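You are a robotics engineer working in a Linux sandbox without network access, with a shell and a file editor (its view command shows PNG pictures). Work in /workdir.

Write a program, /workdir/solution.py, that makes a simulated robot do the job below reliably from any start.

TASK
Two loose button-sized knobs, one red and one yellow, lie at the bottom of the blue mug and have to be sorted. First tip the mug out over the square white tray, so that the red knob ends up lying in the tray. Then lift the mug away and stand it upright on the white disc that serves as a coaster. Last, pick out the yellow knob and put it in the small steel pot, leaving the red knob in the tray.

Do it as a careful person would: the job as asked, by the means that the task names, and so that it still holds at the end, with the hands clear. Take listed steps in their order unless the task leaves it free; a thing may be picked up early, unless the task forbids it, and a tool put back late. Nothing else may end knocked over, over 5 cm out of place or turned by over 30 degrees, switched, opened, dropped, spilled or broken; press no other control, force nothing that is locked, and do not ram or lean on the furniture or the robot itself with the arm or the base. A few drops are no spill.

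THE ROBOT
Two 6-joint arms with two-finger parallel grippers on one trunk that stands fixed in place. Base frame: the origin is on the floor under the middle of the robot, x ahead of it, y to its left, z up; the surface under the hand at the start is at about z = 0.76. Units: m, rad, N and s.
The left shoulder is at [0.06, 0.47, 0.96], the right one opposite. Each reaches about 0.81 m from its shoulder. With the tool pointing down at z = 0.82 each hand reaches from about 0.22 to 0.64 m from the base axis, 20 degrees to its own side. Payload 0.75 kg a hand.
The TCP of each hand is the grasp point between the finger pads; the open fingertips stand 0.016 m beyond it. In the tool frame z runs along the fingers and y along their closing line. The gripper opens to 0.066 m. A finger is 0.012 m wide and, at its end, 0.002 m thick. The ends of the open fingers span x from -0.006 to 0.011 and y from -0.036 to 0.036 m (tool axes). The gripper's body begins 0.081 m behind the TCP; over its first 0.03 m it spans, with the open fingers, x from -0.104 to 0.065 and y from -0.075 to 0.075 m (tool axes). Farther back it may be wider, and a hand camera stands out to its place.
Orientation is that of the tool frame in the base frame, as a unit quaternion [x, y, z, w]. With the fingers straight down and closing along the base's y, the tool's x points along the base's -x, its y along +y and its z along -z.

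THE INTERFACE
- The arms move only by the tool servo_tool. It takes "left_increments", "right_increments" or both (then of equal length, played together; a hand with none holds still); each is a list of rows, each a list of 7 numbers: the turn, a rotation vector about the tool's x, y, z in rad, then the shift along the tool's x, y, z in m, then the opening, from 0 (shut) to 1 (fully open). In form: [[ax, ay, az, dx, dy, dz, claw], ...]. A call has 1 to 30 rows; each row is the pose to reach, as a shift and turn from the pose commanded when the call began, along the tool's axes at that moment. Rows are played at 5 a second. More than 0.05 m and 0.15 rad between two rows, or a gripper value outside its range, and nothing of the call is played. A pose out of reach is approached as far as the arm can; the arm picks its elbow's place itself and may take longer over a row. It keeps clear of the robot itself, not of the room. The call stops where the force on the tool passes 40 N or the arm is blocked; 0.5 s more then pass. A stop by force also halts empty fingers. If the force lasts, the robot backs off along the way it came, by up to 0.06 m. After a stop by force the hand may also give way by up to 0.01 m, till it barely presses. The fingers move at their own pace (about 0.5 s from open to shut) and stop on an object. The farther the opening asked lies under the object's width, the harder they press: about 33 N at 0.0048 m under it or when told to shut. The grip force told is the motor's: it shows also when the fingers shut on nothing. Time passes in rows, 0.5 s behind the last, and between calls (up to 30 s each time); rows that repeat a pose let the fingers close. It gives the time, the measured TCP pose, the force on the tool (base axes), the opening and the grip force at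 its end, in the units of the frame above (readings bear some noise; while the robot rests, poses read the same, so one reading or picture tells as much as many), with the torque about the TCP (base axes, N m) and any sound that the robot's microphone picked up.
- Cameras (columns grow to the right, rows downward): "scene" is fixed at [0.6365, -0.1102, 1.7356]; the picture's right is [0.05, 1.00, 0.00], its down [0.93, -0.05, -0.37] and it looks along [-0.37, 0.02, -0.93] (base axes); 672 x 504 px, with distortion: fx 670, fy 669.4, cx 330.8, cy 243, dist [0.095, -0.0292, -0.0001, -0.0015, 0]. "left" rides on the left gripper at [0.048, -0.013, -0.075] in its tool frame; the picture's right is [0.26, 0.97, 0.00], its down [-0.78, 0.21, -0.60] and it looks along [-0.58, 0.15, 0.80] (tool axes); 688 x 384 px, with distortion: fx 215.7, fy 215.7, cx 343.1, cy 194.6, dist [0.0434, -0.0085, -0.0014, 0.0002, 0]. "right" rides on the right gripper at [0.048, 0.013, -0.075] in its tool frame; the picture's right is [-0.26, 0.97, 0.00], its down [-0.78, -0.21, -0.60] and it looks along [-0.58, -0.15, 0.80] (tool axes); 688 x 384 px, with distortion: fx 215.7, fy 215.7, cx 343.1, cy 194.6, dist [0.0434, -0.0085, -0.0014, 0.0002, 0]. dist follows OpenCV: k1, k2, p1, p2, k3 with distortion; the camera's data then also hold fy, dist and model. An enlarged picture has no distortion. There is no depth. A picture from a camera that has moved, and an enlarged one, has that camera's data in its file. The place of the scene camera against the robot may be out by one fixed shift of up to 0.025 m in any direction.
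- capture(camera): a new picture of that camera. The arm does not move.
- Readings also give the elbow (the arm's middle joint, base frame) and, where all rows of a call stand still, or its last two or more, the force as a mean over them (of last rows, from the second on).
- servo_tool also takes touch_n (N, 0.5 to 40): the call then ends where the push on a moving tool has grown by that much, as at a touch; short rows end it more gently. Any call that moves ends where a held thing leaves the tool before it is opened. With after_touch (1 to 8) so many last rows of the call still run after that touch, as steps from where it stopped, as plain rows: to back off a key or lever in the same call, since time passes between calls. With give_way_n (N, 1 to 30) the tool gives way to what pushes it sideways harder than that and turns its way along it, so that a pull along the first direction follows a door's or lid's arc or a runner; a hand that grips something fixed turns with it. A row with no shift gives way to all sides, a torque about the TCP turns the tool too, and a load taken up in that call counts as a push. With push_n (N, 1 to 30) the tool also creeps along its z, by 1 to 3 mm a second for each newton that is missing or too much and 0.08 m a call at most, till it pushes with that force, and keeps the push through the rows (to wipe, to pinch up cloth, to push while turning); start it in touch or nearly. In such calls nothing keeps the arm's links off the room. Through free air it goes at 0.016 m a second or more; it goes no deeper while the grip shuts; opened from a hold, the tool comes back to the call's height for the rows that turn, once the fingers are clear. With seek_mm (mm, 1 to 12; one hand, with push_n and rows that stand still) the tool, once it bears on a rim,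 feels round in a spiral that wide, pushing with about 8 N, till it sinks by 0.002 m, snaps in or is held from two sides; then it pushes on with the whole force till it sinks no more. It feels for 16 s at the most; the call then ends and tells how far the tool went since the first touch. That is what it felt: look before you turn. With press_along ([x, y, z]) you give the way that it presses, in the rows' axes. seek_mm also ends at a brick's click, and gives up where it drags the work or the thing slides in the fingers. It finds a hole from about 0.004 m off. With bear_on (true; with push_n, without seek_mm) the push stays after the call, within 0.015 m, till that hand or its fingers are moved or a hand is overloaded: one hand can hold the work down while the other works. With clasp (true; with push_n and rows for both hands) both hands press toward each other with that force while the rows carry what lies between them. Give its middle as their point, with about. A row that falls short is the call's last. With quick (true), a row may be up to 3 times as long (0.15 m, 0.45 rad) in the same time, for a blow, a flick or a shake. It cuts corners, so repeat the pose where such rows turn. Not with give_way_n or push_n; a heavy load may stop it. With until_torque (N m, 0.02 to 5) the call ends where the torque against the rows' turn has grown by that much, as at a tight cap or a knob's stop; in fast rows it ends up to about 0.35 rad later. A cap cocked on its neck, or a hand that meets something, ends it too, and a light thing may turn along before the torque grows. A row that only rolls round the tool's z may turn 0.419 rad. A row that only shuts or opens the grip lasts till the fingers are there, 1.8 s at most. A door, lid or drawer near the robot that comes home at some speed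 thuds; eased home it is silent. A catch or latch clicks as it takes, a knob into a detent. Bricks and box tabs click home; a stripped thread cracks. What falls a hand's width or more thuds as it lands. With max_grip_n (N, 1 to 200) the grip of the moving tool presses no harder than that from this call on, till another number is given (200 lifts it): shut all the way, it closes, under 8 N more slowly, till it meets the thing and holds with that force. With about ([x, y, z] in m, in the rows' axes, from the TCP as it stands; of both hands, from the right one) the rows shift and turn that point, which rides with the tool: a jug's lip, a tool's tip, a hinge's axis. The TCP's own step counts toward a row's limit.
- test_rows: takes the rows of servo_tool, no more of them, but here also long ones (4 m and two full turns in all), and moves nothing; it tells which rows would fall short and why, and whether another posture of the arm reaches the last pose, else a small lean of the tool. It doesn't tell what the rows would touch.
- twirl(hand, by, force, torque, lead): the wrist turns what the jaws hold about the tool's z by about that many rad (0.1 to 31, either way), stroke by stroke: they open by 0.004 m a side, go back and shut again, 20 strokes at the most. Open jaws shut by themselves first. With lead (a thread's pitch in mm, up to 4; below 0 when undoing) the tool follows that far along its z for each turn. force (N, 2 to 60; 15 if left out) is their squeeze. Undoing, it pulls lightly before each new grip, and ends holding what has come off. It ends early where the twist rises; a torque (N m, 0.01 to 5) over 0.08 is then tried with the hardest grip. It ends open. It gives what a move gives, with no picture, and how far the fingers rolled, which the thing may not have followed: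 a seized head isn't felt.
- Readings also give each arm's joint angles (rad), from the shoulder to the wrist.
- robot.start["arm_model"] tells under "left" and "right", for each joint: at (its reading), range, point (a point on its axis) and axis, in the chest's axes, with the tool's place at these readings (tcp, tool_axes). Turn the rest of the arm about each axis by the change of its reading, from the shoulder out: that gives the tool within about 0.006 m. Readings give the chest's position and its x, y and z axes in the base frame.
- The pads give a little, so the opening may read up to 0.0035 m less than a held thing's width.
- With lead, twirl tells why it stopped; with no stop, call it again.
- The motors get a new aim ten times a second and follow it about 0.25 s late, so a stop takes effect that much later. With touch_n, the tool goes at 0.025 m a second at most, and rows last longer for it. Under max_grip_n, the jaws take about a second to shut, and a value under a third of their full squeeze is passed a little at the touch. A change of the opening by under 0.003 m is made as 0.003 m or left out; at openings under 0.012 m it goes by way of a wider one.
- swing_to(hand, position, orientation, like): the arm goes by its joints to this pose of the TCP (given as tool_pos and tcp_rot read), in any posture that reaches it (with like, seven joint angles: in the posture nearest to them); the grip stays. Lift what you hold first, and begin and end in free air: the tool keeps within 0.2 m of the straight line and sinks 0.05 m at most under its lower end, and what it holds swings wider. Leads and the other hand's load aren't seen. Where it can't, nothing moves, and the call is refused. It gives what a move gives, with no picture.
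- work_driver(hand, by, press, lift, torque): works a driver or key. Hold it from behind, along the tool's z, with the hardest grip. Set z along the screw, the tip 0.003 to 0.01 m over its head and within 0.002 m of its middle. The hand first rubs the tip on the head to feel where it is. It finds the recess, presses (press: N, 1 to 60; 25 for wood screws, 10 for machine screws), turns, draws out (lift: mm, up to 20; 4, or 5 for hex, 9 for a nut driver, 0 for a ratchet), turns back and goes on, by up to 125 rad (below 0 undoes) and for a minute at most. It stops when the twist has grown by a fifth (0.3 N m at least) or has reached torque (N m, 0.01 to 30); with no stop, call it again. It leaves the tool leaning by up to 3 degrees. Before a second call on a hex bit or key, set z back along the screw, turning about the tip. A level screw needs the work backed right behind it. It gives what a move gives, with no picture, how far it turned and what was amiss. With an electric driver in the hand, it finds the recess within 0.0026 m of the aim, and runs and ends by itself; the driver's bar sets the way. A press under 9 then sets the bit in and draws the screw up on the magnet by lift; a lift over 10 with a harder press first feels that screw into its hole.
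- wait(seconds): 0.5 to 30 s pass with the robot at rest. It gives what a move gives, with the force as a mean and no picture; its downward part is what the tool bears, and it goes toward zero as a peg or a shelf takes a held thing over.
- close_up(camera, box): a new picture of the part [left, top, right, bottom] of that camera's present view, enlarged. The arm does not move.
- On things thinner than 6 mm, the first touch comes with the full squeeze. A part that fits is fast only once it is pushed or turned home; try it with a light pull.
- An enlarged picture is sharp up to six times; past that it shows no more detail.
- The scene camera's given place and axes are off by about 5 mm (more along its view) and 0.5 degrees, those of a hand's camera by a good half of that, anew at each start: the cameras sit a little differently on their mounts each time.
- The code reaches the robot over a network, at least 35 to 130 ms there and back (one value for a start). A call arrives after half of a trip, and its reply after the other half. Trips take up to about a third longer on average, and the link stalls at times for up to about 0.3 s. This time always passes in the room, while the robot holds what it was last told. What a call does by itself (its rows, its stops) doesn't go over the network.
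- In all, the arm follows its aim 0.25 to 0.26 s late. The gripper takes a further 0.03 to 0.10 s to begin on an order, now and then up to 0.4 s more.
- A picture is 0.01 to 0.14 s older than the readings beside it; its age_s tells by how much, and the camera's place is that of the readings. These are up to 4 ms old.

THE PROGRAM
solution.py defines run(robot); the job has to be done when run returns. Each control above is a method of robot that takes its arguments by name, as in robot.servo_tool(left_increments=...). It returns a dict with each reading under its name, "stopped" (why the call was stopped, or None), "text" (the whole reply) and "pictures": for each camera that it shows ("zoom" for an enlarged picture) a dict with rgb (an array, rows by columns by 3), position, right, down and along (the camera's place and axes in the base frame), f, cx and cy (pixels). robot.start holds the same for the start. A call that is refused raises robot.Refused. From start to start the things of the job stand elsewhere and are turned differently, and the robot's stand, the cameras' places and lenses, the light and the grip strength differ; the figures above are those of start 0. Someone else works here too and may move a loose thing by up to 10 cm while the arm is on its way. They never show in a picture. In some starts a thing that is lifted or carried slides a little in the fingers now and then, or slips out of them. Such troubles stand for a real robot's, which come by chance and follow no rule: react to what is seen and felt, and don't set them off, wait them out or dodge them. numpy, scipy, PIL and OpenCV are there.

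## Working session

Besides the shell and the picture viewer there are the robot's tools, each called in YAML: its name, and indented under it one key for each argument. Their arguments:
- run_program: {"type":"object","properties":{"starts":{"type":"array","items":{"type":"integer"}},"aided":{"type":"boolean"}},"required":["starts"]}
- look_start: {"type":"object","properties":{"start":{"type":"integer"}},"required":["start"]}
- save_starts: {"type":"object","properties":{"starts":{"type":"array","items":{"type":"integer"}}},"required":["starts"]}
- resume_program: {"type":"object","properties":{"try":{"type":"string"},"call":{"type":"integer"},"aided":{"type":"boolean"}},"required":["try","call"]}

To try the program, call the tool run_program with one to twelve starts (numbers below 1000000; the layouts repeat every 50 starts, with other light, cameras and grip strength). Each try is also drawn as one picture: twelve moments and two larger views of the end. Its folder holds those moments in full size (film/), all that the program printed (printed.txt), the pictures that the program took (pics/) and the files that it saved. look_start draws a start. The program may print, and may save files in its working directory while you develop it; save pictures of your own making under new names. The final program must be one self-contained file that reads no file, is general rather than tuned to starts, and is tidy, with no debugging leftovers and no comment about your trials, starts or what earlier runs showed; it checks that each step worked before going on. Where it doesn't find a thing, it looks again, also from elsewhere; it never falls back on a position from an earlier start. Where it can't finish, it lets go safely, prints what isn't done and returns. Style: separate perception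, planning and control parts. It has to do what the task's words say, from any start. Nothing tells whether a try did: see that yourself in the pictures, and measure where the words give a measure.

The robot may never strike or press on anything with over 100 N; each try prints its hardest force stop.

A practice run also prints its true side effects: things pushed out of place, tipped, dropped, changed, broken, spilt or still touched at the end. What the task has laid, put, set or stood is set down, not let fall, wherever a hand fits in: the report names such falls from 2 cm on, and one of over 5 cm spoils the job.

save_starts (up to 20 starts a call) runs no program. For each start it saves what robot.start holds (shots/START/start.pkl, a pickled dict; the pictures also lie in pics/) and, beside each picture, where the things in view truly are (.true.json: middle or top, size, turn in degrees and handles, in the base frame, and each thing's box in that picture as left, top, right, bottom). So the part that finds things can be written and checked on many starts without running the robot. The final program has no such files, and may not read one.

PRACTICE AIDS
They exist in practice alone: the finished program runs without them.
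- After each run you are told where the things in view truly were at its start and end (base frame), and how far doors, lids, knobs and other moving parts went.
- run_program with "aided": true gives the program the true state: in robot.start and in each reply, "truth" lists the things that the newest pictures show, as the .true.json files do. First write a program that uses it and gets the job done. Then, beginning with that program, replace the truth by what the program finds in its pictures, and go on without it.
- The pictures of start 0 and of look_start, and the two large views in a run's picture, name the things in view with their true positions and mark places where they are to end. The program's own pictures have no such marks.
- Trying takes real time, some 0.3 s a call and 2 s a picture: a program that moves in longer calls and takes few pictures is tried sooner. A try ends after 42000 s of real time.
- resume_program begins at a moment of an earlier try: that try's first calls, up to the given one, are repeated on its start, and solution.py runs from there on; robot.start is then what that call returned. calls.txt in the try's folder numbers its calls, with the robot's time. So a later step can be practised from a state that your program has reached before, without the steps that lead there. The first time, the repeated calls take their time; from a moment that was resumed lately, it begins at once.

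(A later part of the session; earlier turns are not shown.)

```bash
cd /workdir && cat dev/src/c_plan.py
```

```text
# ======================================================================================
# Planning: the room as obstacles, ways through it, grips and places
# ======================================================================================

# Joint ranges, a little inside the true ones and away from a straight elbow or wrist.
LOWEST = np.array([-2.9, -1.7, 0.42, -2.9, 0.3, -2.9])
HIGHEST = np.array([2.9, 1.15, 2.95, 2.9, 2.1, 2.9])
# The devices behind the things, and the robot's own platform.
DEVICE_TOP, PLATFORM_FRONT, PLATFORM_TOP = 0.838, 0.19, 0.835
RIM_DEPTH, RIM_OPENING, SLANT_STEP = 0.02, 0.034, 0.16
LEVEL_TILT, POURING_TILT, STEEP_TILT = np.radians([96, 106, 120])
# Where the mug's wall can be pinched: the azimuth from its handle, and which finger is outside.
RIM_PLACES = list(itertools.product(np.radians(np.arange(60, 301, 15)), (1, -1)))

Obstacle = namedtuple("Obstacle", "top distance")
Pinch = namedtuple("Pinch", "axes offset opening")


def lattice(low, high, spacing=0.015):
    """Points on the surface of a box."""
    axes = [np.linspace(a, b, int(np.ceil((b - a) / spacing)) + 1) for a, b in zip(low, high)]
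    points = np.array(list(itertools.product(*axes)))
    return points[(np.isclose(points, low) | np.isclose(points, high)).any(axis=1)]


# Finger rail, hand camera, the bracket opposite it, and the housing, in the tool's frame.
HAND_PARTS = [lattice((-0.037, -0.075, -0.118), (0.031, 0.075, -0.098)),
              lattice((0.034, -0.027, -0.105), (0.063, 0.027, -0.078)),
              lattice((-0.12, -0.023, -0.15), (-0.04, 0.023, -0.103)),
              lattice((-0.035, -0.032, -0.17), (0.03, 0.032, -0.12))]


def finger_points(width):
    levels = np.linspace(FINGER[0, 0], FINGER[-1, 0], 16)
    sections = np.array([np.interp(-levels, -FINGER[:, 0], values) for values in FINGER.T]).T
    return np.vstack([finger_corners(width, sign, sections) for sign in (1, -1)])


def hand_points(width, load=None):
    """The hand, and the points of what it holds, in the tool's frame."""
    return np.vstack([finger_points(width), *HAND_PARTS] + ([] if load is None else [load]))


def round_obstacle(centre, radius, top):
    return Obstacle(top, lambda p: level_length(p - centre) - radius)


class Room:
    """The obstacles as they stand now: shapes on the table, each up to its top."""

    def __init__(self, world, without=()):
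        self.world = world
        tray = inverse(world.thing("tray"))
        wall = (TRAY_HALF + TRAY_INNER) / 2

        def beyond_wall(points):
            return np.abs(apply(tray, points)[:, :2]).max(axis=1) - wall

        self.floors = [Obstacle(TABLE, lambda p: -np.ones(len(p))), Obstacle(TABLE + TRAY_FLOOR, beyond_wall)]
        self.obstacles = [Obstacle(TABLE + TRAY_HEIGHT, lambda p: np.abs(beyond_wall(p)) - (TRAY_HALF - wall)),
                          Obstacle(DEVICE_TOP, lambda p: world.free_span[1] - p[:, 0]),
                          Obstacle(PLATFORM_TOP, lambda p: p[:, 0] - PLATFORM_FRONT)]
        if "pot" not in without:
            self.obstacles.append(round_obstacle(world.place("pot"), POT_RADIUS + 0.001, TABLE + POT_HEIGHT))
        if "mug" in world.known and "mug" not in without:
            mug = world.thing("mug")
            middle, body, handle = apply(mug, MUG_HEIGHT / 2 * Z), apply(mug, MUG_BODY), apply(mug, HANDLE)
            self.obstacles += [round_obstacle(middle, level_length(body - middle).max(), body[:, 2].max()),
                               round_obstacle(middle + 0.055 * mug[:3, 0], 0.021, handle[:, 2].max() + 0.007)]
        self.obstacles += [round_obstacle(knob.centre, KNOB_RADIUS + 0.001, knob.centre[2] + KNOB_RADIUS)
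                           for knob in world.knobs if knob not in without]

    @staticmethod
    def spheres(side, tool, points):
        """Centres and radii that cover the hand's points, the wrist and the forearm."""
        options = postures(side, tool)
        wrist = tool[:3, 3] - HAND_LENGTH * tool[:3, 2]
        elbow = arm_chain(side, options[0])[0] if options else wrist
        arm = wrist + np.linspace(0, 0.6, 7)[:, None] * (elbow - wrist)
        return np.vstack([apply(tool, points), arm]), np.r_[np.zeros(len(points)), np.full(len(arm), 0.04)]

    def gap(self, centres, radii=0.0):
        """The least distance of spheres from the obstacles; the floors don't count."""
        gaps = []
        for top, distance in self.obstacles:
            beside, above = distance(centres), centres[:, 2] - top
            outside, inside = np.hypot(beside.clip(0), above.clip(0)), np.maximum(beside, above).clip(None, 0)
            gaps.append((outside + inside - radii).min())
        return min(gaps)

    def clearance(self, side, tool, points):
        return self.gap(*self.spheres(side, tool, points))

    def lowest(self, side, tool, points, margin):
        """The lowest height of the tool at which everything stays `margin` away from obstacles and floors."""
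        centres, radii = self.spheres(side, tool, points)
        rise = -np.inf
        for top, distance in self.floors + self.obstacles:
            square = (radii + margin) ** 2 - distance(centres).clip(0) ** 2
            rise = np.max((top + np.sqrt(square.clip(0)) - centres[:, 2])[square > 0], initial=rise)
        return tool[2, 3] + rise

    def lowered(self, side, tool, points, margin):
        """The tool's pose, brought straight down or up to its lowest height."""
        for _ in range(2):
            tool = shifted(tool, (self.lowest(side, tool, points, margin) - tool[2, 3]) * Z)
        return tool

    def raised(self, side, path, points, margin, slope=0.012):
        """The path, lifted where it comes too near anything, with ramps before and behind."""
        heights = np.array([max(tool[2, 3], self.lowest(side, tool, points, margin)) for tool in path])
        rises = heights - [tool[2, 3] for tool in path]
        index = np.arange(len(path))
        rises = (rises - slope * (np.abs(index[:, None] - index) - 1).clip(0)).max(axis=1)
        return [shifted(tool, rise * Z) for tool, rise in zip(path, rises)]


def within_limits(joints):
    return joints is not None and bool(((joints > LOWEST) & (joints < HIGHEST)).all())


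def usual_joints(world, side, tool):
    """The joint readings for a true pose of the tool, with the wrist bent the usual way; None if out of reach."""
    options = postures(side, tool)
    return world.joints_for(side, tool, options[0]) if options else None


def posture(world, side, tool):
    """The same, if the joints stay well within their ranges."""
    joints = usual_joints(world, side, tool)
    return joints if within_limits(joints) else None


def strain(joints):
    """A measure that rises from 0 as the joints come near their limits."""
    return np.square((1 - np.minimum(joints - LOWEST, HIGHEST - joints) / 0.5).clip(0)).sum()


def stretch(joints):
    """A measure that rises from 0 as the elbow straightens, where the joints' friction reads as a large force."""
    return (max(0, 1.0 - joints[2]) / 0.1) ** 2


def tightness(gap, ample):
    """A measure that rises from 0 to 1 as a gap closes from an ample one."""
    return max(0, 1 - gap / ample) ** 2


def track(world, side, path):
    """The postures along a path; None if it leaves the arm's reach or a joint would have to jump."""
    result = []
    for tool in path:
        result.append(posture(world, side, tool))
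        if result[-1] is None or np.abs(result[-1] - result[-2:][0]).max() > 0.7:
            return None
    return result


def transit(room, side, start, goal, points, margin):
    """A way between two poses, lifted over what stands between; None if there is none.

    The joints lead the tool's turn. Its way is straight if the arm allows, and else led by the joints too.
    """
    world = room.world
    ends = [usual_joints(world, side, tool) for tool in (start, goal)]
    if ends[0] is None or ends[1] is None:
        return None
    count = int(max(2, np.abs(ends[1] - ends[0]).max() / 0.13, np.linalg.norm((goal - start)[:3, 3]) / 0.02))
    for straight in ([0, 1, 2], [2]):
        path = []
        for share in np.linspace(0, 1, count + 1):
            tool = world.true_tool(side, ends[0] + share * (ends[1] - ends[0]))
            tool[straight, 3] = (start + share * (goal - start))[straight, 3]
            path.append(tool)
        path = room.raised(side, path, points, margin) + [goal]
        if all(world.joints_for(side, tool, ends[0]) is not None for tool in path) and track(world, side, path[3:]):
            return path
    return None


def backed(tool, distance):
    return shifted(tool, -distance * tool[:3, 2])


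def vantages(world, side, target, distance):
    """Poses from which the hand's camera has a clear view of a point, the steepest first."""
    outward = bearing(target - SHOULDER[side])
    choices = itertools.product((-0.15, 0.1, 0.35, 0.6), (0, 0.6, -0.6))
    for lean, swerve in sorted(choices, key=lambda choice: choice[0] + 0.3 * abs(choice[1])):
        axes = pointing(outward + swerve, lean)
        tool = pose(axes, target - axes @ (CAMERA_IN_TOOL + distance * unit(np.array([-0.2, 0, 1]))))
        joints = posture(world, side, tool)
        if joints is not None and joints[2] > LOWEST[2] + 0.15:
            yield tool


def rim_grip(azimuth, sign, slant=0.0):
    """A pinch of the mug's wall, as the tool's pose in the mug's frame. With a slant the fingers come from outside."""
    outward, half = heading(azimuth), (RIM_DEPTH + FINGERTIP[2]) / 2
    axes = turn(slant * np.cross(Z, outward)) @ np.c_[np.cross(sign * outward, -Z), sign * outward, -Z]
    middle = (MUG_RADIUS - 0.0025) * outward + (MUG_HEIGHT - half) * Z
    return pose(axes, middle + (half * np.cos(slant) - FINGERTIP[2]) * axes[:, 2])


def rim_grip_cost(room, side, mug, grip, above=0.08):
    """How awkward it is to take or leave the mug so; infinite if it can't be done."""
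    tool = mug @ grip
    joints = [posture(room.world, side, backed(tool, distance)) for distance in (0, above)]
    gap = room.clearance(side, tool, hand_points(RIM_OPENING)) if joints[0] is not None and joints[1] is not None else 0
    return strain(joints[1]) + stretch(joints[1]) / 5 + 3 * tightness(gap, 0.025) if gap > 0.004 else np.inf


def ranked(options):
    """From pairs of cost and choice, the possible choices, the cheapest first."""
    return [choice for cost, choice in sorted(options, key=lambda option: option[0]) if np.isfinite(cost)]


def plan_rim_grips(room, side):
    """Ways to take the standing mug, the best first."""
    mug = room.world.thing("mug")
    grips = [rim_grip(*place) for place in RIM_PLACES]
    return ranked((rim_grip_cost(room, side, mug, grip) + 0.3 * grip[0, 3] / MUG_RADIUS, grip) for grip in grips)


def rim_span(slant):
    """How much wider the fingers have to stand to take the mug's wall at a slant."""
    return (RIM_DEPTH + FINGERTIP[2]) * np.sin(slant)


def raising_steps(mug, place, slant):
    """The tool's poses and openings that rock the fallen mug on its foot, from a slanted pinch to a straight one."""
    foot = apply(mug, ring(MUG_RADIUS, 0, 24)[0])
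    pivot, hinge = pose(None, foot[foot[:, 2].argmin()]), mug[:3, :3] @ np.cross(Z, heading(place[0]))
    steps = []
    for rest in np.arange(slant, -0.01, -SLANT_STEP):
        rocked = pivot @ pose(turn((slant - rest) * hinge)) @ inverse(pivot) @ mug
        steps.append((rocked @ rim_grip(*place, rest), 2 * MUG_WALL + rim_span(rest)))
    return steps


def plan_raisings(room):
    """Ways to take the fallen mug by the upper part of its rim, the best first: the side, the place and the slant."""
    mug, options = room.world.thing("mug"), []
    for side, place, slant in itertools.product(SHOULDER, RIM_PLACES, np.arange(7) * SLANT_STEP):
        uppermost = heading(place[0]) @ unit(mug[2, :3] * [1, 1, 0])
        if uppermost > 0.6:
            path = [tool for tool, _ in raising_steps(mug, place, slant)]
            approach, points = backed(path[0], 0.075), hand_points(RIM_OPENING + rim_span(slant))
            joints = track(room.world, side, [approach, *path, shifted(path[-1], 0.03 * Z)])
            if joints and all(room.lowest(side, tool, points, 0.008) < tool[2, 3] for tool in (approach, path[0])):
                cost = (slant / 0.5) ** 2 + 6 * (1 - uppermost) + max(map(strain, joints))
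                options.append((cost, (side, place, slant)))
    return ranked(options)


def plan_swivels(room):
    """Ways to turn the fallen mug's mouth toward an arm, with open fingers pressed astride it: side and path."""
    mug, options = room.world.thing("mug"), []
    middle = apply(mug, MUG_HEIGHT / 2 * Z)
    tips = middle + np.sqrt(MUG_RADIUS ** 2 - (FULL_OPENING / 2) ** 2) * Z
    inward = (room.world.place("tray") - middle) * [1, 1, 0]
    inward *= min(1.0, 0.03 / np.linalg.norm(inward))
    azimuths = bearing(mug[:3, 2]) + np.array([0, np.pi])
    for side, angle, azimuth, lean in itertools.product(SHOULDER, (1.2, -1.2), azimuths, (0, 0.3, -0.3, 0.6, -0.6)):
        path = [backed(pose(pointing(azimuth + share * angle, lean), tips + share * inward), FINGERTIP[2])
                for share in np.linspace(0, 1, 7)]
        joints = track(room.world, side, [backed(path[0], 0.05)] + path)
        if joints and min(room.clearance(side, tool, hand_points(FULL_OPENING)) for tool in path) > 0.005:
            facing = max(unit(shoulder - middle) @ turn(Z * angle) @ mug[:3, 2] for shoulder in SHOULDER.values())
            options.append((lean ** 2 + max(map(strain, joints)) - 3 * facing, (side, path)))
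    return ranked(options)


def plan_handover(room):
    """Free spots, in the tray or beside it, where both hands reach the mug, the best first."""
    world, options = room.world, []
    foot = ring(MUG_RADIUS, 0, 20)[0]
    for x, y in itertools.product(np.arange(0.28, 0.46, 0.01), np.arange(-0.12, 0.14, 0.01)):
        spot = np.array([x, y, world.level([x, y])])
        gap = min(room.gap(spot + foot), level_length(spot - world.place("disc")) - DISC_RADIUS - MUG_RADIUS)
        if gap > 0.012 and (spot[2] > TABLE or x > world.free_span[0] + MUG_RADIUS):
            reach = np.array([level_length(spot - shoulder) for shoulder in SHOULDER.values()])
            excess = (((reach - [0.5, 0.52]).clip(0) / 0.055) ** 4).sum()
            options.append((excess + 9 * tightness(gap, 0.045), spot))
    return ranked(options)[:60:4]


def plan_set_down(room, side, start, grip, spot, margin):
    """A low way to stand the held mug on a spot: the path to above it, and the mug's pose there."""
    points, options = hand_points(MUG_WALL, apply(inverse(grip), MUG_POINTS)), []
    for yaw in np.arange(24) * np.pi / 12:
        mug = upright(spot, yaw)
        gap = room.gap(apply(mug, MUG_POINTS))
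        cost = rim_grip_cost(room, side, mug, grip, 0.05) + 3 * tightness(gap, 0.025) if gap > 0.004 else np.inf
        # The handle needs more room, as it swings round when fingers take the wall.
        cost += 8 * tightness(room.gap(apply(mug, HANDLE[2:6])), 0.035)
        options.append((cost + 0.15 * angle_between(start, mug @ grip), (cost, mug)))
    ways = []
    for cost, mug in ranked(options)[:10]:
        path = transit(room, side, start, backed(mug @ grip, 0.03), points, margin)
        if path:
            ways.append((cost + 0.01 * len(path) + 20 * max(step[2, 3] - path[-1][2, 3] for step in path), (path, mug)))
    return ranked(ways)[0] if ways else None


def tipped(grip, direction, tilt, lip):
    """The tool's pose with the mug's pinched side uppermost, its foot toward `direction` and its lip at a point."""
    azimuth = bearing(grip[:3, 3])
    axes = turn(Z * direction) @ turn(-Y * tilt) @ turn(-Z * azimuth)
    return pose(axes, lip - axes @ (MUG_HEIGHT * Z - MUG_RADIUS * heading(azimuth))) @ grip


def burden(world, side, path, grip):
    """How bad a way is for the held mug: high over the table, or hard on the joints."""
    joints = [usual_joints(world, side, tool) for tool in path]
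    if any(reading is None for reading in joints):
        return np.inf
    height = max(apply(tool @ inverse(grip), MUG_BODY)[:, 2].min() for tool in path) - TABLE
    return max(0, height - 0.06) / 0.015 + max(2 * strain(reading) + stretch(reading) for reading in joints)


def plan_pouring(room, side, grip, points, further):
    """Yields ways to pour low over the tray, the best first: the direction, the lip's place and the tool's poses.

    They lead from just past level to steep, and on by the angle `further` as far as the arm allows.
    """
    world, tray, options = room.world, room.world.thing("tray"), []
    for u, v, direction in itertools.product(*[np.linspace(-0.06, 0.06, 7)] * 2, np.radians(np.arange(-180, 180, 10))):
        lip = apply(tray, np.array([u, v, 0.05]))
        if np.cos(direction - bearing(lip - SHOULDER[side])) < 0:
            continue
        tool = tipped(grip, direction, POURING_TILT, lip)
        joints = posture(world, side, tool)
        if joints is not None:
            height = room.lowered(side, tool, points, 0.011)[2, 3] - tool[2, 3]
            # The knobs shoot on beyond the lip; they should come down in the middle of the tray.
            miss = level_length(lip - 0.045 * heading(direction) - tray[:3, 3])
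            options.append((height / 0.01 + (miss / 0.035) ** 2 + strain(joints), (direction, lip)))
    for direction, lip in ranked(options)[:60]:
        tilts = np.arange(LEVEL_TILT, STEEP_TILT + further, 0.035)
        path = [room.lowered(side, tipped(grip, direction, tilt, lip), points, 0.011) for tilt in tilts]
        while tilts[len(path) - 1] > STEEP_TILT and not track(world, side, path):
            path.pop()
        if track(world, side, path):
            yield direction, lip, path


def plan_tipping(room, side, start, grip, further=0.0):
    """A way to tip the held mug out over the tray, in three parts: into line, up to level, and beyond."""
    world, points = room.world, hand_points(MUG_WALL, apply(inverse(grip), MUG_POINTS))
    for direction, lip, beyond in plan_pouring(room, side, grip, points, further):
        def at(tilt, wrist, margin):
            tool = tipped(grip, direction, tilt, lip)
            tool[:2, 3] = (wrist + HAND_LENGTH * tool[:3, 2])[:2]
            return room.lowered(side, tool, points, margin)

        here, there = (backed(tool, HAND_LENGTH)[:3, 3] for tool in (start, beyond[0]))
        wrists = [here] + [there + ahead * heading(direction) for ahead in np.arange(5) * 0.04]
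        firsts = ranked((burden(world, side, [at(tilt, wrist, 0.028)], grip) + tilt + 3 * level_length(wrist - here),
                         (tilt, wrist)) for tilt, wrist in itertools.product((0.0, 0.3, 0.6), wrists))
        ways = []
        for tilt, wrist in firsts[:5]:
            tilting = [at(tilt + share * (LEVEL_TILT - tilt), wrist + share * (there - wrist),
                          0.028 - 0.012 * share ** 4) for share in np.linspace(0, 1, 25)]
            tilting = room.raised(side, tilting, points, 0.016)
            lining_up = track(world, side, tilting + beyond) and transit(room, side, start, tilting[0], points, 0.02)
            if lining_up:
                ways.append((burden(world, side, lining_up[3:] + tilting, grip), (lining_up, tilting, beyond)))
        if ways:
            return ranked(ways)[0]
    return None


def knob_pinch(knob, axes, offset):
    """The tool's pose with its fingertips just off the floor on both sides of a knob, `offset` along its x."""
    middle = knob.centre + offset * axes[:, 0]
    beyond = (middle[2] - knob.points[:, 2].min() - 0.003 - TIP_HALF_WIDTH * abs(axes[2, 0])) / -axes[2, 2]
    return pose(axes, middle + axes @ (beyond * Z - FINGERTIP))


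def tool_axes(world, side, point):
    """The tool's axes with which a hand can come straight down to a point, or leaning, and their cost."""
    for azimuth, lean in itertools.product(np.arange(24) * np.pi / 12, (0, 0.22, -0.22, 0.45, -0.45, 0.65)):
        tool = pose(pointing(azimuth, lean), point)
        joints = [posture(world, side, backed(tool, distance)) for distance in (0.005, 0.07)]
        if joints[0] is not None and joints[1] is not None:
            yield tool[:3, :3], 0.7 * strain(joints[0]) + (lean / 0.5) ** 2 + 0.05 * abs(joints[0][5])


def plan_knob_pinches(room, side, knob):
    """Ways to pinch a knob, as the tool's axes, its offset and the opening, the best first."""
    options = []
    for axes, cost in tool_axes(room.world, side, knob.centre):
        # A knob on its side is best taken by its flanks or by its ends.
        cost += 4 * (knob.place[:3, 2] @ axes[:, 1] * knob.place[:3, 2] @ np.cross(axes[:, 1], Z)) ** 2
        width = 2 * np.abs((knob.points - knob.centre) @ axes[:, 1]).max()
        for offset, play in itertools.product((0, 0.003, -0.003), (0.007, 0.004)):
            opening = width + 2 * play
            tool, points = knob_pinch(knob, axes, offset), np.vstack([hand_points(opening), finger_points(width)])
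            gap = min(room.clearance(side, backed(tool, distance), points) for distance in (0, 0.02))
            if gap > 0.001:
                squeeze = 0.3 * (offset != 0) + 4 * tightness(min(gap, play), 0.007)
                options.append((cost + squeeze, Pinch(axes, offset, opening)))
    return ranked(options)


def plan_drags(room, side, knob):
    """Ways to pull a knob into the open with shut fingertips on its top: the tool's first and last pose."""
    top = np.r_[knob.centre[:2], knob.points[:, 2].max()]
    low = np.r_[knob.centre[:2], knob.points[:, 2].min()]
    pulls = [0.03 * heading(angle) for angle in np.arange(16) * np.pi / 8]
    pull = max(pulls, key=lambda pull: sum(room.gap((low + share * pull)[None]) for share in (0.2, 0.5, 1)))
    options = []
    for axes, cost in tool_axes(room.world, side, top):
        tool = pose(axes, top - axes @ FINGERTIP + TIP_HALF_WIDTH * abs(axes[2, 0]) * Z)
        gap = min(room.clearance(side, shifted(tool, share * pull), hand_points(0)) for share in (0, 1))
        if gap > 0.001 and posture(room.world, side, shifted(tool, pull)) is not None:
            options.append((3 * cost + 3 * tightness(gap, 0.007), (tool, shifted(tool, pull))))
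    return ranked(options)


def plan_clear_spots(room):
    """Spots on the tray's floor that are clear all round and that both hands reach, the best first."""
    options = []
    for spot in room.world.inside("tray").spots[::17]:
        reach = max(level_length(spot - shoulder) for shoulder in SHOULDER.values())
        options.append((reach / 0.05 + 25 * tightness(room.gap(spot[None]), 0.06), spot))
    return ranked(options)


def plan_lowering(room, side, start, point, points, hover):
    """A way to bring the tool to `hover` over a point, fingers down: the path, and the tool's pose at the point."""
    options = [(cost + 0.1 * angle_between(start, axes) + 30 * (1 + axes[2, 2]), pose(axes, point))
               for axes, cost in tool_axes(room.world, side, point)]
    for tool in ranked(options)[:12]:
        path = transit(room, side, start, shifted(tool, hover * Z), points, 0.015)
        if path:
            return path, tool
    return None


def plan_showing(room, side, start, points, eye):
    """A way to turn the fingertips toward an eye, low over the tray."""
    options = []
    for azimuth, lean, roll in itertools.product(np.arange(12) * np.pi / 6, (1.3, 1.5, 1.7), np.arange(4) * np.pi / 2):
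        tool = pose(pointing(azimuth, lean) @ turn(Z * roll), room.world.place("tray") + 0.1 * Z)
        tool[2, 3] = room.lowest(side, tool, points, 0.025)
        facing, joints = tool[:3, 2] @ unit(eye - tool[:3, 3]), posture(room.world, side, tool)
        if facing > 0.3 and joints is not None:
            options.append((strain(joints) + 10 * tool[2, 3] - 3 * facing, tool))
    paths = (transit(room, side, start, tool, points, 0.02) for tool in ranked(options))
    return next((path for path in paths if path), None)
```

run_program:
  starts: [30,31,32,33,34,35,36,37,38,39]

```text
start 30: the program ran to its end; ended at 205 s after 129 calls; force stops 0; side effects: none; picture: runs/048_start30/film.png
truly, at the start (base frame, m): mug middle [0.421, -0.308, 0.807], turned -51.0 degrees; badge tub middle [0.328, -0.065, 0.775], turned 2.0 degrees; spare knob middle [0.403, -0.286, 0.775], turned -51.0 degrees; badge tub top [0.328, -0.065, 0.763], turned 2.0 degrees; blank disc middle [0.43, 0.12, 0.761], turned -90.0 degrees; spare knob middle [0.417, -0.303, 0.775], turned -51.0 degrees; cleaning pot middle [0.279, 0.128, 0.803], turned -94.0 degrees; cassette recorder forward key middle [0.53, 0.074, 0.819], slid to -0.0 (shut 0.0, open 0.003); cassette recorder stop key middle [0.53, 0.043, 0.819], slid to -0.0 (shut 0.0, open 0.003); cassette recorder rewind key middle [0.53, 0.105, 0.819], slid to -0.0 (shut 0.0, open 0.003); cassette recorder play key middle [0.53, 0.136, 0.819], slid to -0.0 (shut 0.0, open 0.003); cassette recorder record key middle [0.53, 0.167, 0.819], slid to -0.0 (shut 0.0, open 0.003); cassette recorder level knob middle [0.583, 0.049, 0.825], turned to 135.0 degrees (shut 0.0, open 270.0); mixer fifth channel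 fader middle [0.554, -0.281, 0.829], slid to 0.0 (shut 0.0, open 0.066); mixer sixth channel fader middle [0.554, -0.335, 0.829], slid to 0.0 (shut 0.0, open 0.066); mixer fourth channel fader middle [0.554, -0.227, 0.829], slid to 0.0 (shut 0.0, open 0.066)
truly, at the end (base frame, m): 
truly, parts that move: cassette recorder forward key slides from 0 (shut) to 3 (open) mm: -0 at the start, -0 to -0 on the way, -0 at the end; cassette recorder stop key slides from 0 (shut) to 3 (open) mm: -0 at the start, -0 to -0 on the way, -0 at the end; cassette recorder rewind key slides from 0 (shut) to 3 (open) mm: -0 at the start, -0 to -0 on the way, -0 at the end; cassette recorder play key slides from 0 (shut) to 3 (open) mm: -0 at the start, -0 to -0 on the way, -0 at the end; cassette recorder record key slides from 0 (shut) to 3 (open) mm: -0 at the start, -0 to -0 on the way, -0 at the end; cassette recorder level knob turns from 0 (shut) to 270 (open) degrees: 135 at the start, 135 to 135 on the way, 135 at the end; mixer fifth channel fader slides from 0 (shut) to 66 (open) mm: 0 at the start, 0 to 0 on the way, 0 at the end; mixer sixth channel fader slides from 0 (shut) to 66 (open) mm: 0 at the start, 0 to 0 on the way, 0 at the end

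start 31: the program ran to its end; ended at 206 s after 140 calls; force stops 0; side effects: none; picture: runs/048_start31/film.png
truly, at the start (base frame, m): mug middle [0.336, -0.282, 0.807], turned -126.0 degrees; badge tub middle [0.37, -0.04, 0.775], turned -90.0 degrees; spare knob middle [0.353, -0.259, 0.775], turned -126.0 degrees; badge tub top [0.37, -0.04, 0.763], turned -90.0 degrees; blank disc middle [0.43, 0.17, 0.761], turned -90.0 degrees; spare knob middle [0.341, -0.277, 0.775], turned -126.0 degrees; cleaning pot middle [0.285, 0.146, 0.803], turned 9.0 degrees; cassette recorder stop key middle [0.53, 0.093, 0.819], slid to -0.0 (shut 0.0, open 0.003); cassette recorder forward key middle [0.53, 0.124, 0.819], slid to -0.0 (shut 0.0, open 0.003); cassette recorder rewind key middle [0.53, 0.155, 0.819], slid to -0.0 (shut 0.0, open 0.003); cassette recorder play key middle [0.53, 0.186, 0.819], slid to -0.0 (shut 0.0, open 0.003); mixer second channel fader middle [0.554, -0.069, 0.829], slid to 0.0 (shut 0.0, open 0.066); cassette recorder level knob middle [0.583, 0.099, 0.825], turned to 135.0 degrees (shut 0.0, open 270.0); mixer first channel fader middle [0.587, -0.015, 0.829], slid to 0.033 (shut 0.0, open 0.066); cassette recorder record key middle [0.53, 0.217, 0.819], slid to -0.0 (shut 0.0, open 0.003); mixer third channel fader middle [0.554, -0.123, 0.829], slid to 0.0 (shut 0.0, open 0.066)
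truly, at the end (base frame, m): mug middle [0.434, 0.181, 0.809], turned 76.0 degrees; badge tub middle [0.37, -0.04, 0.775], turned -90.0 degrees; spare knob middle [0.307, 0.048, 0.773], turned -157.0 degrees; badge tub top [0.37, -0.04, 0.763], turned -90.0 degrees; blank disc middle [0.43, 0.17, 0.761], turned -90.0 degrees; spare knob middle [0.271, 0.175, 0.772], turned 80.0 degrees; cleaning pot middle [0.285, 0.146, 0.803], turned 9.0 degrees
truly, parts that move: cassette recorder stop key slides from 0 (shut) to 3 (open) mm: -0 at the start, -0 to -0 on the way, -0 at the end; cassette recorder forward key slides from 0 (shut) to 3 (open) mm: -0 at the start, -0 to -0 on the way, -0 at the end; cassette recorder rewind key slides from 0 (shut) to 3 (open) mm: -0 at the start, -0 to -0 on the way, -0 at the end; cassette recorder play key slides from 0 (shut) to 3 (open) mm: -0 at the start, -0 to -0 on the way, -0 at the end; mixer second channel fader slides from 0 (shut) to 66 (open) mm: 0 at the start, 0 to 0 on the way, 0 at the end; cassette recorder level knob turns from 0 (shut) to 270 (open) degrees: 135 at the start, 135 to 135 on the way, 135 at the end; mixer first channel fader slides from 0 (shut) to 66 (open) mm: 33 at the start, 33 to 33 on the way, 33 at the end; cassette recorder record key slides from 0 (shut) to 3 (open) mm: -0 at the start, -0 to -0 on the way, -0 at the end

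start 32: the program ran to its end; ended at 212 s after 143 calls; force stops 0; side effects: none; picture: runs/048_start32/film.png
truly, at the start (base frame, m): mug middle [0.411, -0.289, 0.807], turned 26.0 degrees; badge tub middle [0.358, -0.084, 0.775], turned -94.0 degrees; spare knob middle [0.385, -0.302, 0.775], turned 26.0 degrees; badge tub top [0.358, -0.084, 0.763], turned -94.0 degrees; blank disc middle [0.43, 0.12, 0.761], turned -90.0 degrees; spare knob middle [0.405, -0.292, 0.775], turned 26.0 degrees; cleaning pot middle [0.275, 0.119, 0.803], turned -10.0 degrees; cassette recorder stop key middle [0.53, 0.043, 0.819], slid to -0.0 (shut 0.0, open 0.003); cassette recorder forward key middle [0.53, 0.074, 0.819], slid to -0.0 (shut 0.0, open 0.003); cassette recorder rewind key middle [0.53, 0.105, 0.819], slid to -0.0 (shut 0.0, open 0.003); cassette recorder play key middle [0.53, 0.136, 0.819], slid to -0.0 (shut 0.0, open 0.003); cassette recorder record key middle [0.53, 0.167, 0.819], slid to -0.0 (shut 0.0, open 0.003); cassette recorder level knob middle [0.583, 0.049, 0.825], turned to 135.0 degrees (shut 0.0, open 270.0); mixer first channel fader middle [0.587, -0.065, 0.829], slid to 0.033 (shut 0.0, open 0.066); mixer second channel fader middle [0.554, -0.119, 0.829], slid to 0.0 (shut 0.0, open 0.066); cell tester test key middle [0.532, 0.242, 0.799], slid to -0.0 (shut 0.0, open 0.003)
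truly, at the end (base frame, m): mug middle [0.427, 0.13, 0.809], turned 104.0 degrees; badge tub middle [0.358, -0.084, 0.775], turned -94.0 degrees; spare knob middle [0.327, -0.04, 0.772], turned -143.0 degrees; badge tub top [0.358, -0.084, 0.763], turned -94.0 degrees; blank disc middle [0.43, 0.119, 0.761], turned -90.0 degrees; spare knob middle [0.306, 0.116, 0.773], turned 88.0 degrees; cleaning pot middle [0.275, 0.119, 0.803], turned -10.0 degrees
truly, parts that move: cassette recorder stop key slides from 0 (shut) to 3 (open) mm: -0 at the start, -0 to -0 on the way, -0 at the end; cassette recorder forward key slides from 0 (shut) to 3 (open) mm: -0 at the start, -0 to -0 on the way, -0 at the end; cassette recorder rewind key slides from 0 (shut) to 3 (open) mm: -0 at the start, -0 to -0 on the way, -0 at the end; cassette recorder play key slides from 0 (shut) to 3 (open) mm: -0 at the start, -0 to -0 on the way, -0 at the end; cassette recorder record key slides from 0 (shut) to 3 (open) mm: -0 at the start, -0 to -0 on the way, -0 at the end; cassette recorder level knob turns from 0 (shut) to 270 (open) degrees: 135 at the start, 135 to 135 on the way, 135 at the end; mixer first channel fader slides from 0 (shut) to 66 (open) mm: 33 at the start, 33 to 33 on the way, 33 at the end; mixer second channel fader slides from 0 (shut) to 66 (open) mm: 0 at the start, 0 to 0 on the way, 0 at the end

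start 33: the program ran to its end; ended at 222 s after 135 calls; force stops 0; side effects: none; picture: runs/048_start33/film.png
truly, at the start (base frame, m): mug middle [0.411, -0.338, 0.807], turned 163.0 degrees; badge tub middle [0.37, -0.09, 0.775], turned -90.0 degrees; spare knob middle [0.438, -0.346, 0.775], turned 163.0 degrees; badge tub top [0.37, -0.09, 0.763], turned -90.0 degrees; blank disc middle [0.43, 0.12, 0.761], turned -90.0 degrees; spare knob middle [0.417, -0.34, 0.775], turned 163.0 degrees; cleaning pot middle [0.269, 0.177, 0.803], turned 93.0 degrees; cassette recorder stop key middle [0.53, 0.043, 0.819], slid to -0.0 (shut 0.0, open 0.003); cassette recorder forward key middle [0.53, 0.074, 0.819], slid to -0.0 (shut 0.0, open 0.003); cassette recorder rewind key middle [0.53, 0.105, 0.819], slid to -0.0 (shut 0.0, open 0.003); mixer sixth channel fader middle [0.554, -0.335, 0.829], slid to 0.0 (shut 0.0, open 0.066); cassette recorder play key middle [0.53, 0.136, 0.819], slid to -0.0 (shut 0.0, open 0.003); mixer fifth channel fader middle [0.554, -0.281, 0.829], slid to 0.0 (shut 0.0, open 0.066); cassette recorder record key middle [0.53, 0.167, 0.819], slid to -0.0 (shut 0.0, open 0.003); cassette recorder level knob middle [0.583, 0.049, 0.825], turned to 135.0 degrees (shut 0.0, open 270.0); mixer second channel fader middle [0.554, -0.119, 0.829], slid to 0.0 (shut 0.0, open 0.066)
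truly, at the end (base frame, m): mug middle [0.411, 0.114, 0.809], turned -157.0 degrees; badge tub middle [0.37, -0.09, 0.775], turned -90.0 degrees; spare knob middle [0.391, -0.132, 0.773], turned 12.0 degrees; badge tub top [0.37, -0.09, 0.763], turned -90.0 degrees; blank disc middle [0.43, 0.119, 0.761], turned -90.0 degrees; spare knob middle [0.252, 0.15, 0.773], turned -33.0 degrees; cleaning pot middle [0.269, 0.177, 0.803], turned 93.0 degrees
truly, parts that move: cassette recorder stop key slides from 0 (shut) to 3 (open) mm: -0 at the start, -0 to -0 on the way, -0 at the end; cassette recorder forward key slides from 0 (shut) to 3 (open) mm: -0 at the start, -0 to -0 on the way, -0 at the end; cassette recorder rewind key slides from 0 (shut) to 3 (open) mm: -0 at the start, -0 to -0 on the way, -0 at the end; mixer sixth channel fader slides from 0 (shut) to 66 (open) mm: 0 at the start, 0 to 0 on the way, 0 at the end; cassette recorder play key slides from 0 (shut) to 3 (open) mm: -0 at the start, -0 to -0 on the way, -0 at the end; mixer fifth channel fader slides from 0 (shut) to 66 (open) mm: 0 at the start, 0 to 0 on the way, 0 at the end; cassette recorder record key slides from 0 (shut) to 3 (open) mm: -0 at the start, -0 to -0 on the way, -0 at the end; cassette recorder level knob turns from 0 (shut) to 270 (open) degrees: 135 at the start, 135 to 135 on the way, 135 at the end

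start 34: the program ran to its end; ended at 343 s after 228 calls; force stops 0; side effects: none; picture: runs/048_start34/film.png
truly, at the start (base frame, m): mug middle [0.459, -0.284, 0.807], turned 99.0 degrees; badge tub middle [0.351, -0.019, 0.775], turned 11.0 degrees; spare knob middle [0.464, -0.313, 0.775], turned 99.0 degrees; badge tub top [0.351, -0.019, 0.763], turned 11.0 degrees; blank disc middle [0.425, 0.271, 0.761], turned -95.0 degrees; spare knob middle [0.46, -0.291, 0.775], turned 99.0 degrees; cleaning pot middle [0.277, 0.271, 0.803], turned 96.0 degrees; mixer fourth channel fader middle [0.554, -0.177, 0.829], slid to 0.0 (shut 0.0, open 0.066); mixer fifth channel fader middle [0.554, -0.231, 0.829], slid to 0.0 (shut 0.0, open 0.066); mixer third channel fader middle [0.554, -0.123, 0.829], slid to 0.0 (shut 0.0, open 0.066); mixer sixth channel fader middle [0.554, -0.285, 0.829], slid to 0.0 (shut 0.0, open 0.066); mixer second channel fader middle [0.554, -0.069, 0.829], slid to 0.0 (shut 0.0, open 0.066); cassette recorder stop key middle [0.53, 0.093, 0.819], slid to -0.0 (shut 0.0, open 0.003); mixer first channel fader middle [0.587, -0.015, 0.829], slid to 0.033 (shut 0.0, open 0.066); cassette recorder forward key middle [0.53, 0.124, 0.819], slid to -0.0 (shut 0.0, open 0.003); mixer fourth channel mute switch middle [0.657, -0.177, 0.827], turned to -7.0 degrees (shut -7.0, open 7.0)
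truly, at the end (base frame, m): mug middle [0.426, 0.285, 0.809], turned 90.0 degrees; badge tub middle [0.351, -0.019, 0.775], turned 11.0 degrees; spare knob middle [0.292, 0.002, 0.772], turned -49.0 degrees; badge tub top [0.351, -0.019, 0.763], turned 11.0 degrees; blank disc middle [0.426, 0.271, 0.761], turned -95.0 degrees; spare knob middle [0.259, 0.282, 0.772], turned -149.0 degrees; cleaning pot middle [0.277, 0.271, 0.803], turned 96.0 degrees
truly, parts that move: mixer fourth channel fader slides from 0 (shut) to 66 (open) mm: 0 at the start, 0 to 0 on the way, 0 at the end; mixer fifth channel fader slides from 0 (shut) to 66 (open) mm: 0 at the start, 0 to 0 on the way, 0 at the end; mixer third channel fader slides from 0 (shut) to 66 (open) mm: 0 at the start, 0 to 0 on the way, 0 at the end; mixer sixth channel fader slides from 0 (shut) to 66 (open) mm: 0 at the start, 0 to 0 on the way, 0 at the end; mixer second channel fader slides from 0 (shut) to 66 (open) mm: 0 at the start, 0 to 0 on the way, 0 at the end; cassette recorder stop key slides from 0 (shut) to 3 (open) mm: -0 at the start, -0 to -0 on the way, -0 at the end; mixer first channel fader slides from 0 (shut) to 66 (open) mm: 33 at the start, 33 to 33 on the way, 33 at the end; cassette recorder forward key slides from 0 (shut) to 3 (open) mm: -0 at the start, -0 to -0 on the way, -0 at the end

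start 35: the program ran to its end; ended at 199 s after 130 calls; force stops 0; side effects: none; picture: runs/048_start35/film.png
truly, at the start (base frame, m): mug middle [0.339, -0.18, 0.807], turned 127.0 degrees; badge tub middle [0.37, 0.06, 0.775], turned -90.0 degrees; spare knob middle [0.357, -0.203, 0.775], turned 128.0 degrees; badge tub top [0.37, 0.06, 0.763], turned -90.0 degrees; blank disc middle [0.43, 0.27, 0.761], turned -90.0 degrees; spare knob middle [0.343, -0.185, 0.775], turned 128.0 degrees; cleaning pot middle [0.344, 0.401, 0.803], turned -23.0 degrees; cassette recorder stop key middle [0.53, 0.193, 0.819], slid to -0.0 (shut 0.0, open 0.003); cassette recorder forward key middle [0.53, 0.224, 0.819], slid to -0.0 (shut 0.0, open 0.003); cassette recorder rewind key middle [0.53, 0.255, 0.819], slid to -0.0 (shut 0.0, open 0.003); cassette recorder play key middle [0.53, 0.286, 0.819], slid to -0.0 (shut 0.0, open 0.003); cassette recorder record key middle [0.53, 0.317, 0.819], slid to -0.0 (shut 0.0, open 0.003); mixer fifth channel fader middle [0.554, -0.131, 0.829], slid to 0.0 (shut 0.0, open 0.066); mixer fourth channel fader middle [0.554, -0.077, 0.829], slid to 0.0 (shut 0.0, open 0.066); mixer sixth channel fader middle [0.554, -0.185, 0.829], slid to 0.0 (shut 0.0, open 0.066); mixer third channel fader middle [0.554, -0.023, 0.829], slid to 0.0 (shut 0.0, open 0.066)
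truly, at the end (base frame, m): mug middle [0.418, 0.283, 0.809], turned 115.0 degrees; badge tub middle [0.37, 0.06, 0.775], turned -90.0 degrees; spare knob middle [0.383, -0.044, 0.773], turned 138.0 degrees; badge tub top [0.37, 0.06, 0.763], turned -90.0 degrees; blank disc middle [0.433, 0.269, 0.761], turned -90.0 degrees; spare knob middle [0.331, 0.392, 0.772], turned -83.0 degrees; cleaning pot middle [0.344, 0.401, 0.803], turned -23.0 degrees
truly, parts that move: cassette recorder stop key slides from 0 (shut) to 3 (open) mm: -0 at the start, -0 to -0 on the way, -0 at the end; cassette recorder forward key slides from 0 (shut) to 3 (open) mm: -0 at the start, -0 to -0 on the way, -0 at the end; cassette recorder rewind key slides from 0 (shut) to 3 (open) mm: -0 at the start, -0 to -0 on the way, -0 at the end; cassette recorder play key slides from 0 (shut) to 3 (open) mm: -0 at the start, -0 to -0 on the way, -0 at the end; cassette recorder record key slides from 0 (shut) to 3 (open) mm: -0 at the start, -0 to -0 on the way, -0 at the end; mixer fifth channel fader slides from 0 (shut) to 66 (open) mm: 0 at the start, 0 to 0 on the way, 0 at the end; mixer fourth channel fader slides from 0 (shut) to 66 (open) mm: 0 at the start, 0 to 0 on the way, 0 at the end; mixer sixth channel fader slides from 0 (shut) to 66 (open) mm: 0 at the start, 0 to 0 on the way, 0 at the end

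start 36: the program ran to its end; ended at 216 s after 129 calls; force stops 0; side effects: none; picture: runs/048_start36/film.png
truly, at the start (base frame, m): mug middle [0.439, -0.396, 0.807], turned -64.0 degrees; badge tub middle [0.352, -0.103, 0.775], turned -6.0 degrees; spare knob middle [0.426, -0.37, 0.775], turned -64.0 degrees; badge tub top [0.352, -0.103, 0.763], turned -6.0 degrees; blank disc middle [0.419, 0.256, 0.761], turned 84.0 degrees; spare knob middle [0.436, -0.39, 0.775], turned -64.0 degrees; cleaning pot middle [0.297, 0.114, 0.803], turned 165.0 degrees; cassette recorder stop key middle [0.53, 0.043, 0.819], slid to -0.0 (shut 0.0, open 0.003); cassette recorder forward key middle [0.53, 0.074, 0.819], slid to -0.0 (shut 0.0, open 0.003); cassette recorder rewind key middle [0.53, 0.105, 0.819], slid to -0.0 (shut 0.0, open 0.003); cassette recorder play key middle [0.53, 0.136, 0.819], slid to -0.0 (shut 0.0, open 0.003); cassette recorder record key middle [0.53, 0.167, 0.819], slid to -0.0 (shut 0.0, open 0.003); cassette recorder level knob middle [0.583, 0.049, 0.825], turned to 135.0 degrees (shut 0.0, open 270.0); mixer second channel fader middle [0.554, -0.119, 0.829], slid to 0.0 (shut 0.0, open 0.066); mixer first channel fader middle [0.587, -0.065, 0.829], slid to 0.033 (shut 0.0, open 0.066); mixer sixth channel fader middle [0.554, -0.335, 0.829], slid to 0.0 (shut 0.0, open 0.066)
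truly, at the end (base frame, m): 
truly, parts that move: cassette recorder stop key slides from 0 (shut) to 3 (open) mm: -0 at the start, -0 to -0 on the way, -0 at the end; cassette recorder forward key slides from 0 (shut) to 3 (open) mm: -0 at the start, -0 to -0 on the way, -0 at the end; cassette recorder rewind key slides from 0 (shut) to 3 (open) mm: -0 at the start, -0 to -0 on the way, -0 at the end; cassette recorder play key slides from 0 (shut) to 3 (open) mm: -0 at the start, -0 to -0 on the way, -0 at the end; cassette recorder record key slides from 0 (shut) to 3 (open) mm: -0 at the start, -0 to -0 on the way, -0 at the end; cassette recorder level knob turns from 0 (shut) to 270 (open) degrees: 135 at the start, 135 to 135 on the way, 135 at the end; mixer second channel fader slides from 0 (shut) to 66 (open) mm: 0 at the start, 0 to 0 on the way, 0 at the end; mixer first channel fader slides from 0 (shut) to 66 (open) mm: 33 at the start, 33 to 33 on the way, 33 at the end

start 37: the program ran to its end; ended at 263 s after 180 calls; force stops 0; side effects: none; picture: runs/048_start37/film.png
truly, at the start (base frame, m): mug middle [0.419, -0.412, 0.807], turned -52.0 degrees; badge tub middle [0.4, -0.089, 0.775], turned 80.0 degrees; spare knob middle [0.401, -0.389, 0.775], turned -52.0 degrees; badge tub top [0.4, -0.089, 0.763], turned 80.0 degrees; blank disc middle [0.48, 0.12, 0.761], turned -90.0 degrees; spare knob middle [0.415, -0.407, 0.775], turned -52.0 degrees; cleaning pot middle [0.323, 0.228, 0.803], turned -178.0 degrees; cassette recorder stop key middle [0.58, 0.043, 0.819], slid to -0.0 (shut 0.0, open 0.003); cassette recorder forward key middle [0.58, 0.074, 0.819], slid to -0.0 (shut 0.0, open 0.003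); cassette recorder rewind key middle [0.58, 0.105, 0.819], slid to -0.0 (shut 0.0, open 0.003); cassette recorder play key middle [0.58, 0.136, 0.819], slid to -0.0 (shut 0.0, open 0.003); cassette recorder record key middle [0.58, 0.167, 0.819], slid to -0.0 (shut 0.0, open 0.003); mixer sixth channel fader middle [0.604, -0.335, 0.829], slid to 0.0 (shut 0.0, open 0.066); cassette recorder level knob middle [0.633, 0.049, 0.825], turned to 135.0 degrees (shut 0.0, open 270.0); mixer fifth channel fader middle [0.604, -0.281, 0.829], slid to 0.0 (shut 0.0, open 0.066); mixer second channel fader middle [0.604, -0.119, 0.829], slid to 0.0 (shut 0.0, open 0.066)
truly, at the end (base frame, m): mug middle [0.473, 0.135, 0.809], turned 93.0 degrees; badge tub middle [0.4, -0.088, 0.775], turned 80.0 degrees; spare knob middle [0.374, -0.071, 0.772], turned 150.0 degrees; badge tub top [0.4, -0.088, 0.763], turned 80.0 degrees; blank disc middle [0.482, 0.119, 0.761], turned -90.0 degrees; spare knob middle [0.299, 0.238, 0.773], turned 160.0 degrees; cleaning pot middle [0.323, 0.228, 0.803], turned -178.0 degrees
truly, parts that move: cassette recorder stop key slides from 0 (shut) to 3 (open) mm: -0 at the start, -0 to -0 on the way, -0 at the end; cassette recorder forward key slides from 0 (shut) to 3 (open) mm: -0 at the start, -0 to -0 on the way, -0 at the end; cassette recorder rewind key slides from 0 (shut) to 3 (open) mm: -0 at the start, -0 to -0 on the way, -0 at the end; cassette recorder play key slides from 0 (shut) to 3 (open) mm: -0 at the start, -0 to -0 on the way, -0 at the end; cassette recorder record key slides from 0 (shut) to 3 (open) mm: -0 at the start, -0 to -0 on the way, -0 at the end; mixer sixth channel fader slides from 0 (shut) to 66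 (open) mm: 0 at the start, 0 to 0 on the way, 0 at the end; cassette recorder level knob turns from 0 (shut) to 270 (open) degrees: 135 at the start, 135 to 135 on the way, 135 at the end; mixer fifth channel fader slides from 0 (shut) to 66 (open) mm: 0 at the start, 0 to 0 on the way, 0 at the end

start 38: the program ran to its end; ended at 283 s after 159 calls; force stops 2, the hardest at 40 N; side effects: none; picture: runs/048_start38/film.png
truly, at the start (base frame, m): mug middle [0.424, -0.393, 0.807], turned 138.0 degrees; badge tub middle [0.381, -0.15, 0.775], turned -96.0 degrees; spare knob middle [0.445, -0.412, 0.775], turned 138.0 degrees; badge tub top [0.381, -0.15, 0.763], turned -96.0 degrees; blank disc middle [0.43, 0.12, 0.761], turned -90.0 degrees; spare knob middle [0.429, -0.398, 0.775], turned 138.0 degrees; cleaning pot middle [0.276, 0.12, 0.803], turned 103.0 degrees; cassette recorder stop key middle [0.53, 0.043, 0.819], slid to -0.0 (shut 0.0, open 0.003); cassette recorder forward key middle [0.53, 0.074, 0.819], slid to -0.0 (shut 0.0, open 0.003); cassette recorder rewind key middle [0.53, 0.105, 0.819], slid to -0.0 (shut 0.0, open 0.003); mixer second channel fader middle [0.554, -0.119, 0.829], slid to 0.0 (shut 0.0, open 0.066); mixer sixth channel fader middle [0.554, -0.335, 0.829], slid to 0.0 (shut 0.0, open 0.066); cassette recorder play key middle [0.53, 0.136, 0.819], slid to -0.0 (shut 0.0, open 0.003); mixer first channel fader middle [0.587, -0.065, 0.829], slid to 0.033 (shut 0.0, open 0.066); mixer fifth channel fader middle [0.554, -0.281, 0.829], slid to 0.0 (shut 0.0, open 0.066); mixer third channel fader middle [0.554, -0.173, 0.829], slid to 0.0 (shut 0.0, open 0.066)
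truly, at the end (base frame, m): mug middle [0.428, 0.137, 0.809], turned 85.0 degrees; badge tub middle [0.381, -0.15, 0.775], turned -96.0 degrees; spare knob middle [0.452, -0.161, 0.772], turned -2.0 degrees; badge tub top [0.381, -0.15, 0.763], turned -96.0 degrees; blank disc middle [0.431, 0.119, 0.761], turned -90.0 degrees; spare knob middle [0.284, 0.11, 0.772], turned 135.0 degrees; cleaning pot middle [0.276, 0.12, 0.803], turned 103.0 degrees
truly, parts that move: cassette recorder stop key slides from 0 (shut) to 3 (open) mm: -0 at the start, -0 to -0 on the way, -0 at the end; cassette recorder forward key slides from 0 (shut) to 3 (open) mm: -0 at the start, -0 to -0 on the way, -0 at the end; cassette recorder rewind key slides from 0 (shut) to 3 (open) mm: -0 at the start, -0 to -0 on the way, -0 at the end; mixer second channel fader slides from 0 (shut) to 66 (open) mm: 0 at the start, 0 to 0 on the way, 0 at the end; mixer sixth channel fader slides from 0 (shut) to 66 (open) mm: 0 at the start, 0 to 0 on the way, 0 at the end; cassette recorder play key slides from 0 (shut) to 3 (open) mm: -0 at the start, -0 to -0 on the way, -0 at the end; mixer first channel fader slides from 0 (shut) to 66 (open) mm: 33 at the start, 33 to 33 on the way, 33 at the end; mixer fifth channel fader slides from 0 (shut) to 66 (open) mm: 0 at the start, 0 to 0 on the way, 0 at the end
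Trying again: the knobs don't both show in the tray.

start 39: the program ran to its end; ended at 231 s after 147 calls; force stops 0; side effects: none; picture: runs/048_start39/film.png
truly, at the start (base frame, m): mug middle [0.404, -0.355, 0.807], turned -92.0 degrees; badge tub middle [0.337, -0.06, 0.775], turned -7.0 degrees; spare knob middle [0.405, -0.326, 0.775], turned -92.0 degrees; badge tub top [0.337, -0.06, 0.763], turned -7.0 degrees; blank disc middle [0.427, 0.227, 0.761], turned 85.0 degrees; spare knob middle [0.405, -0.348, 0.775], turned -92.0 degrees; cleaning pot middle [0.281, 0.227, 0.803], turned -146.0 degrees; cassette recorder stop key middle [0.53, 0.093, 0.819], slid to -0.0 (shut 0.0, open 0.003); cassette recorder forward key middle [0.53, 0.124, 0.819], slid to -0.0 (shut 0.0, open 0.003); mixer second channel fader middle [0.554, -0.069, 0.829], slid to 0.0 (shut 0.0, open 0.066); cassette recorder rewind key middle [0.53, 0.155, 0.819], slid to -0.0 (shut 0.0, open 0.003); cassette recorder play key middle [0.53, 0.186, 0.819], slid to -0.0 (shut 0.0, open 0.003); mixer first channel fader middle [0.587, -0.015, 0.829], slid to 0.033 (shut 0.0, open 0.066); mixer third channel fader middle [0.554, -0.123, 0.829], slid to 0.0 (shut 0.0, open 0.066); cassette recorder level knob middle [0.583, 0.099, 0.825], turned to 135.0 degrees (shut 0.0, open 270.0); cassette recorder record key middle [0.53, 0.217, 0.819], slid to -0.0 (shut 0.0, open 0.003)
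truly, at the end (base frame, m): mug middle [0.434, 0.236, 0.809], turned 76.0 degrees; badge tub middle [0.338, -0.058, 0.775], turned -6.0 degrees; spare knob middle [0.297, -0.079, 0.773], turned 159.0 degrees; badge tub top [0.338, -0.058, 0.763], turned -6.0 degrees; blank disc middle [0.428, 0.223, 0.761], turned 85.0 degrees; spare knob middle [0.273, 0.224, 0.773], turned -125.0 degrees; cleaning pot middle [0.281, 0.227, 0.803], turned -146.0 degrees
truly, parts that move: cassette recorder stop key slides from 0 (shut) to 3 (open) mm: -0 at the start, -0 to -0 on the way, -0 at the end; cassette recorder forward key slides from 0 (shut) to 3 (open) mm: -0 at the start, -0 to -0 on the way, -0 at the end; mixer second channel fader slides from 0 (shut) to 66 (open) mm: 0 at the start, 0 to 0 on the way, 0 at the end; cassette recorder rewind key slides from 0 (shut) to 3 (open) mm: -0 at the start, -0 to -0 on the way, -0 at the end; cassette recorder play key slides from 0 (shut) to 3 (open) mm: -0 at the start, -0 to -0 on the way, -0 at the end; mixer first channel fader slides from 0 (shut) to 66 (open) mm: 33 at the start, 33 to 33 on the way, 33 at the end; mixer third channel fader slides from 0 (shut) to 66 (open) mm: 0 at the start, 0 to 0 on the way, 0 at the end; cassette recorder level knob turns from 0 (shut) to 270 (open) degrees: 135 at the start, 135 to 135 on the way, 135 at the end
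```

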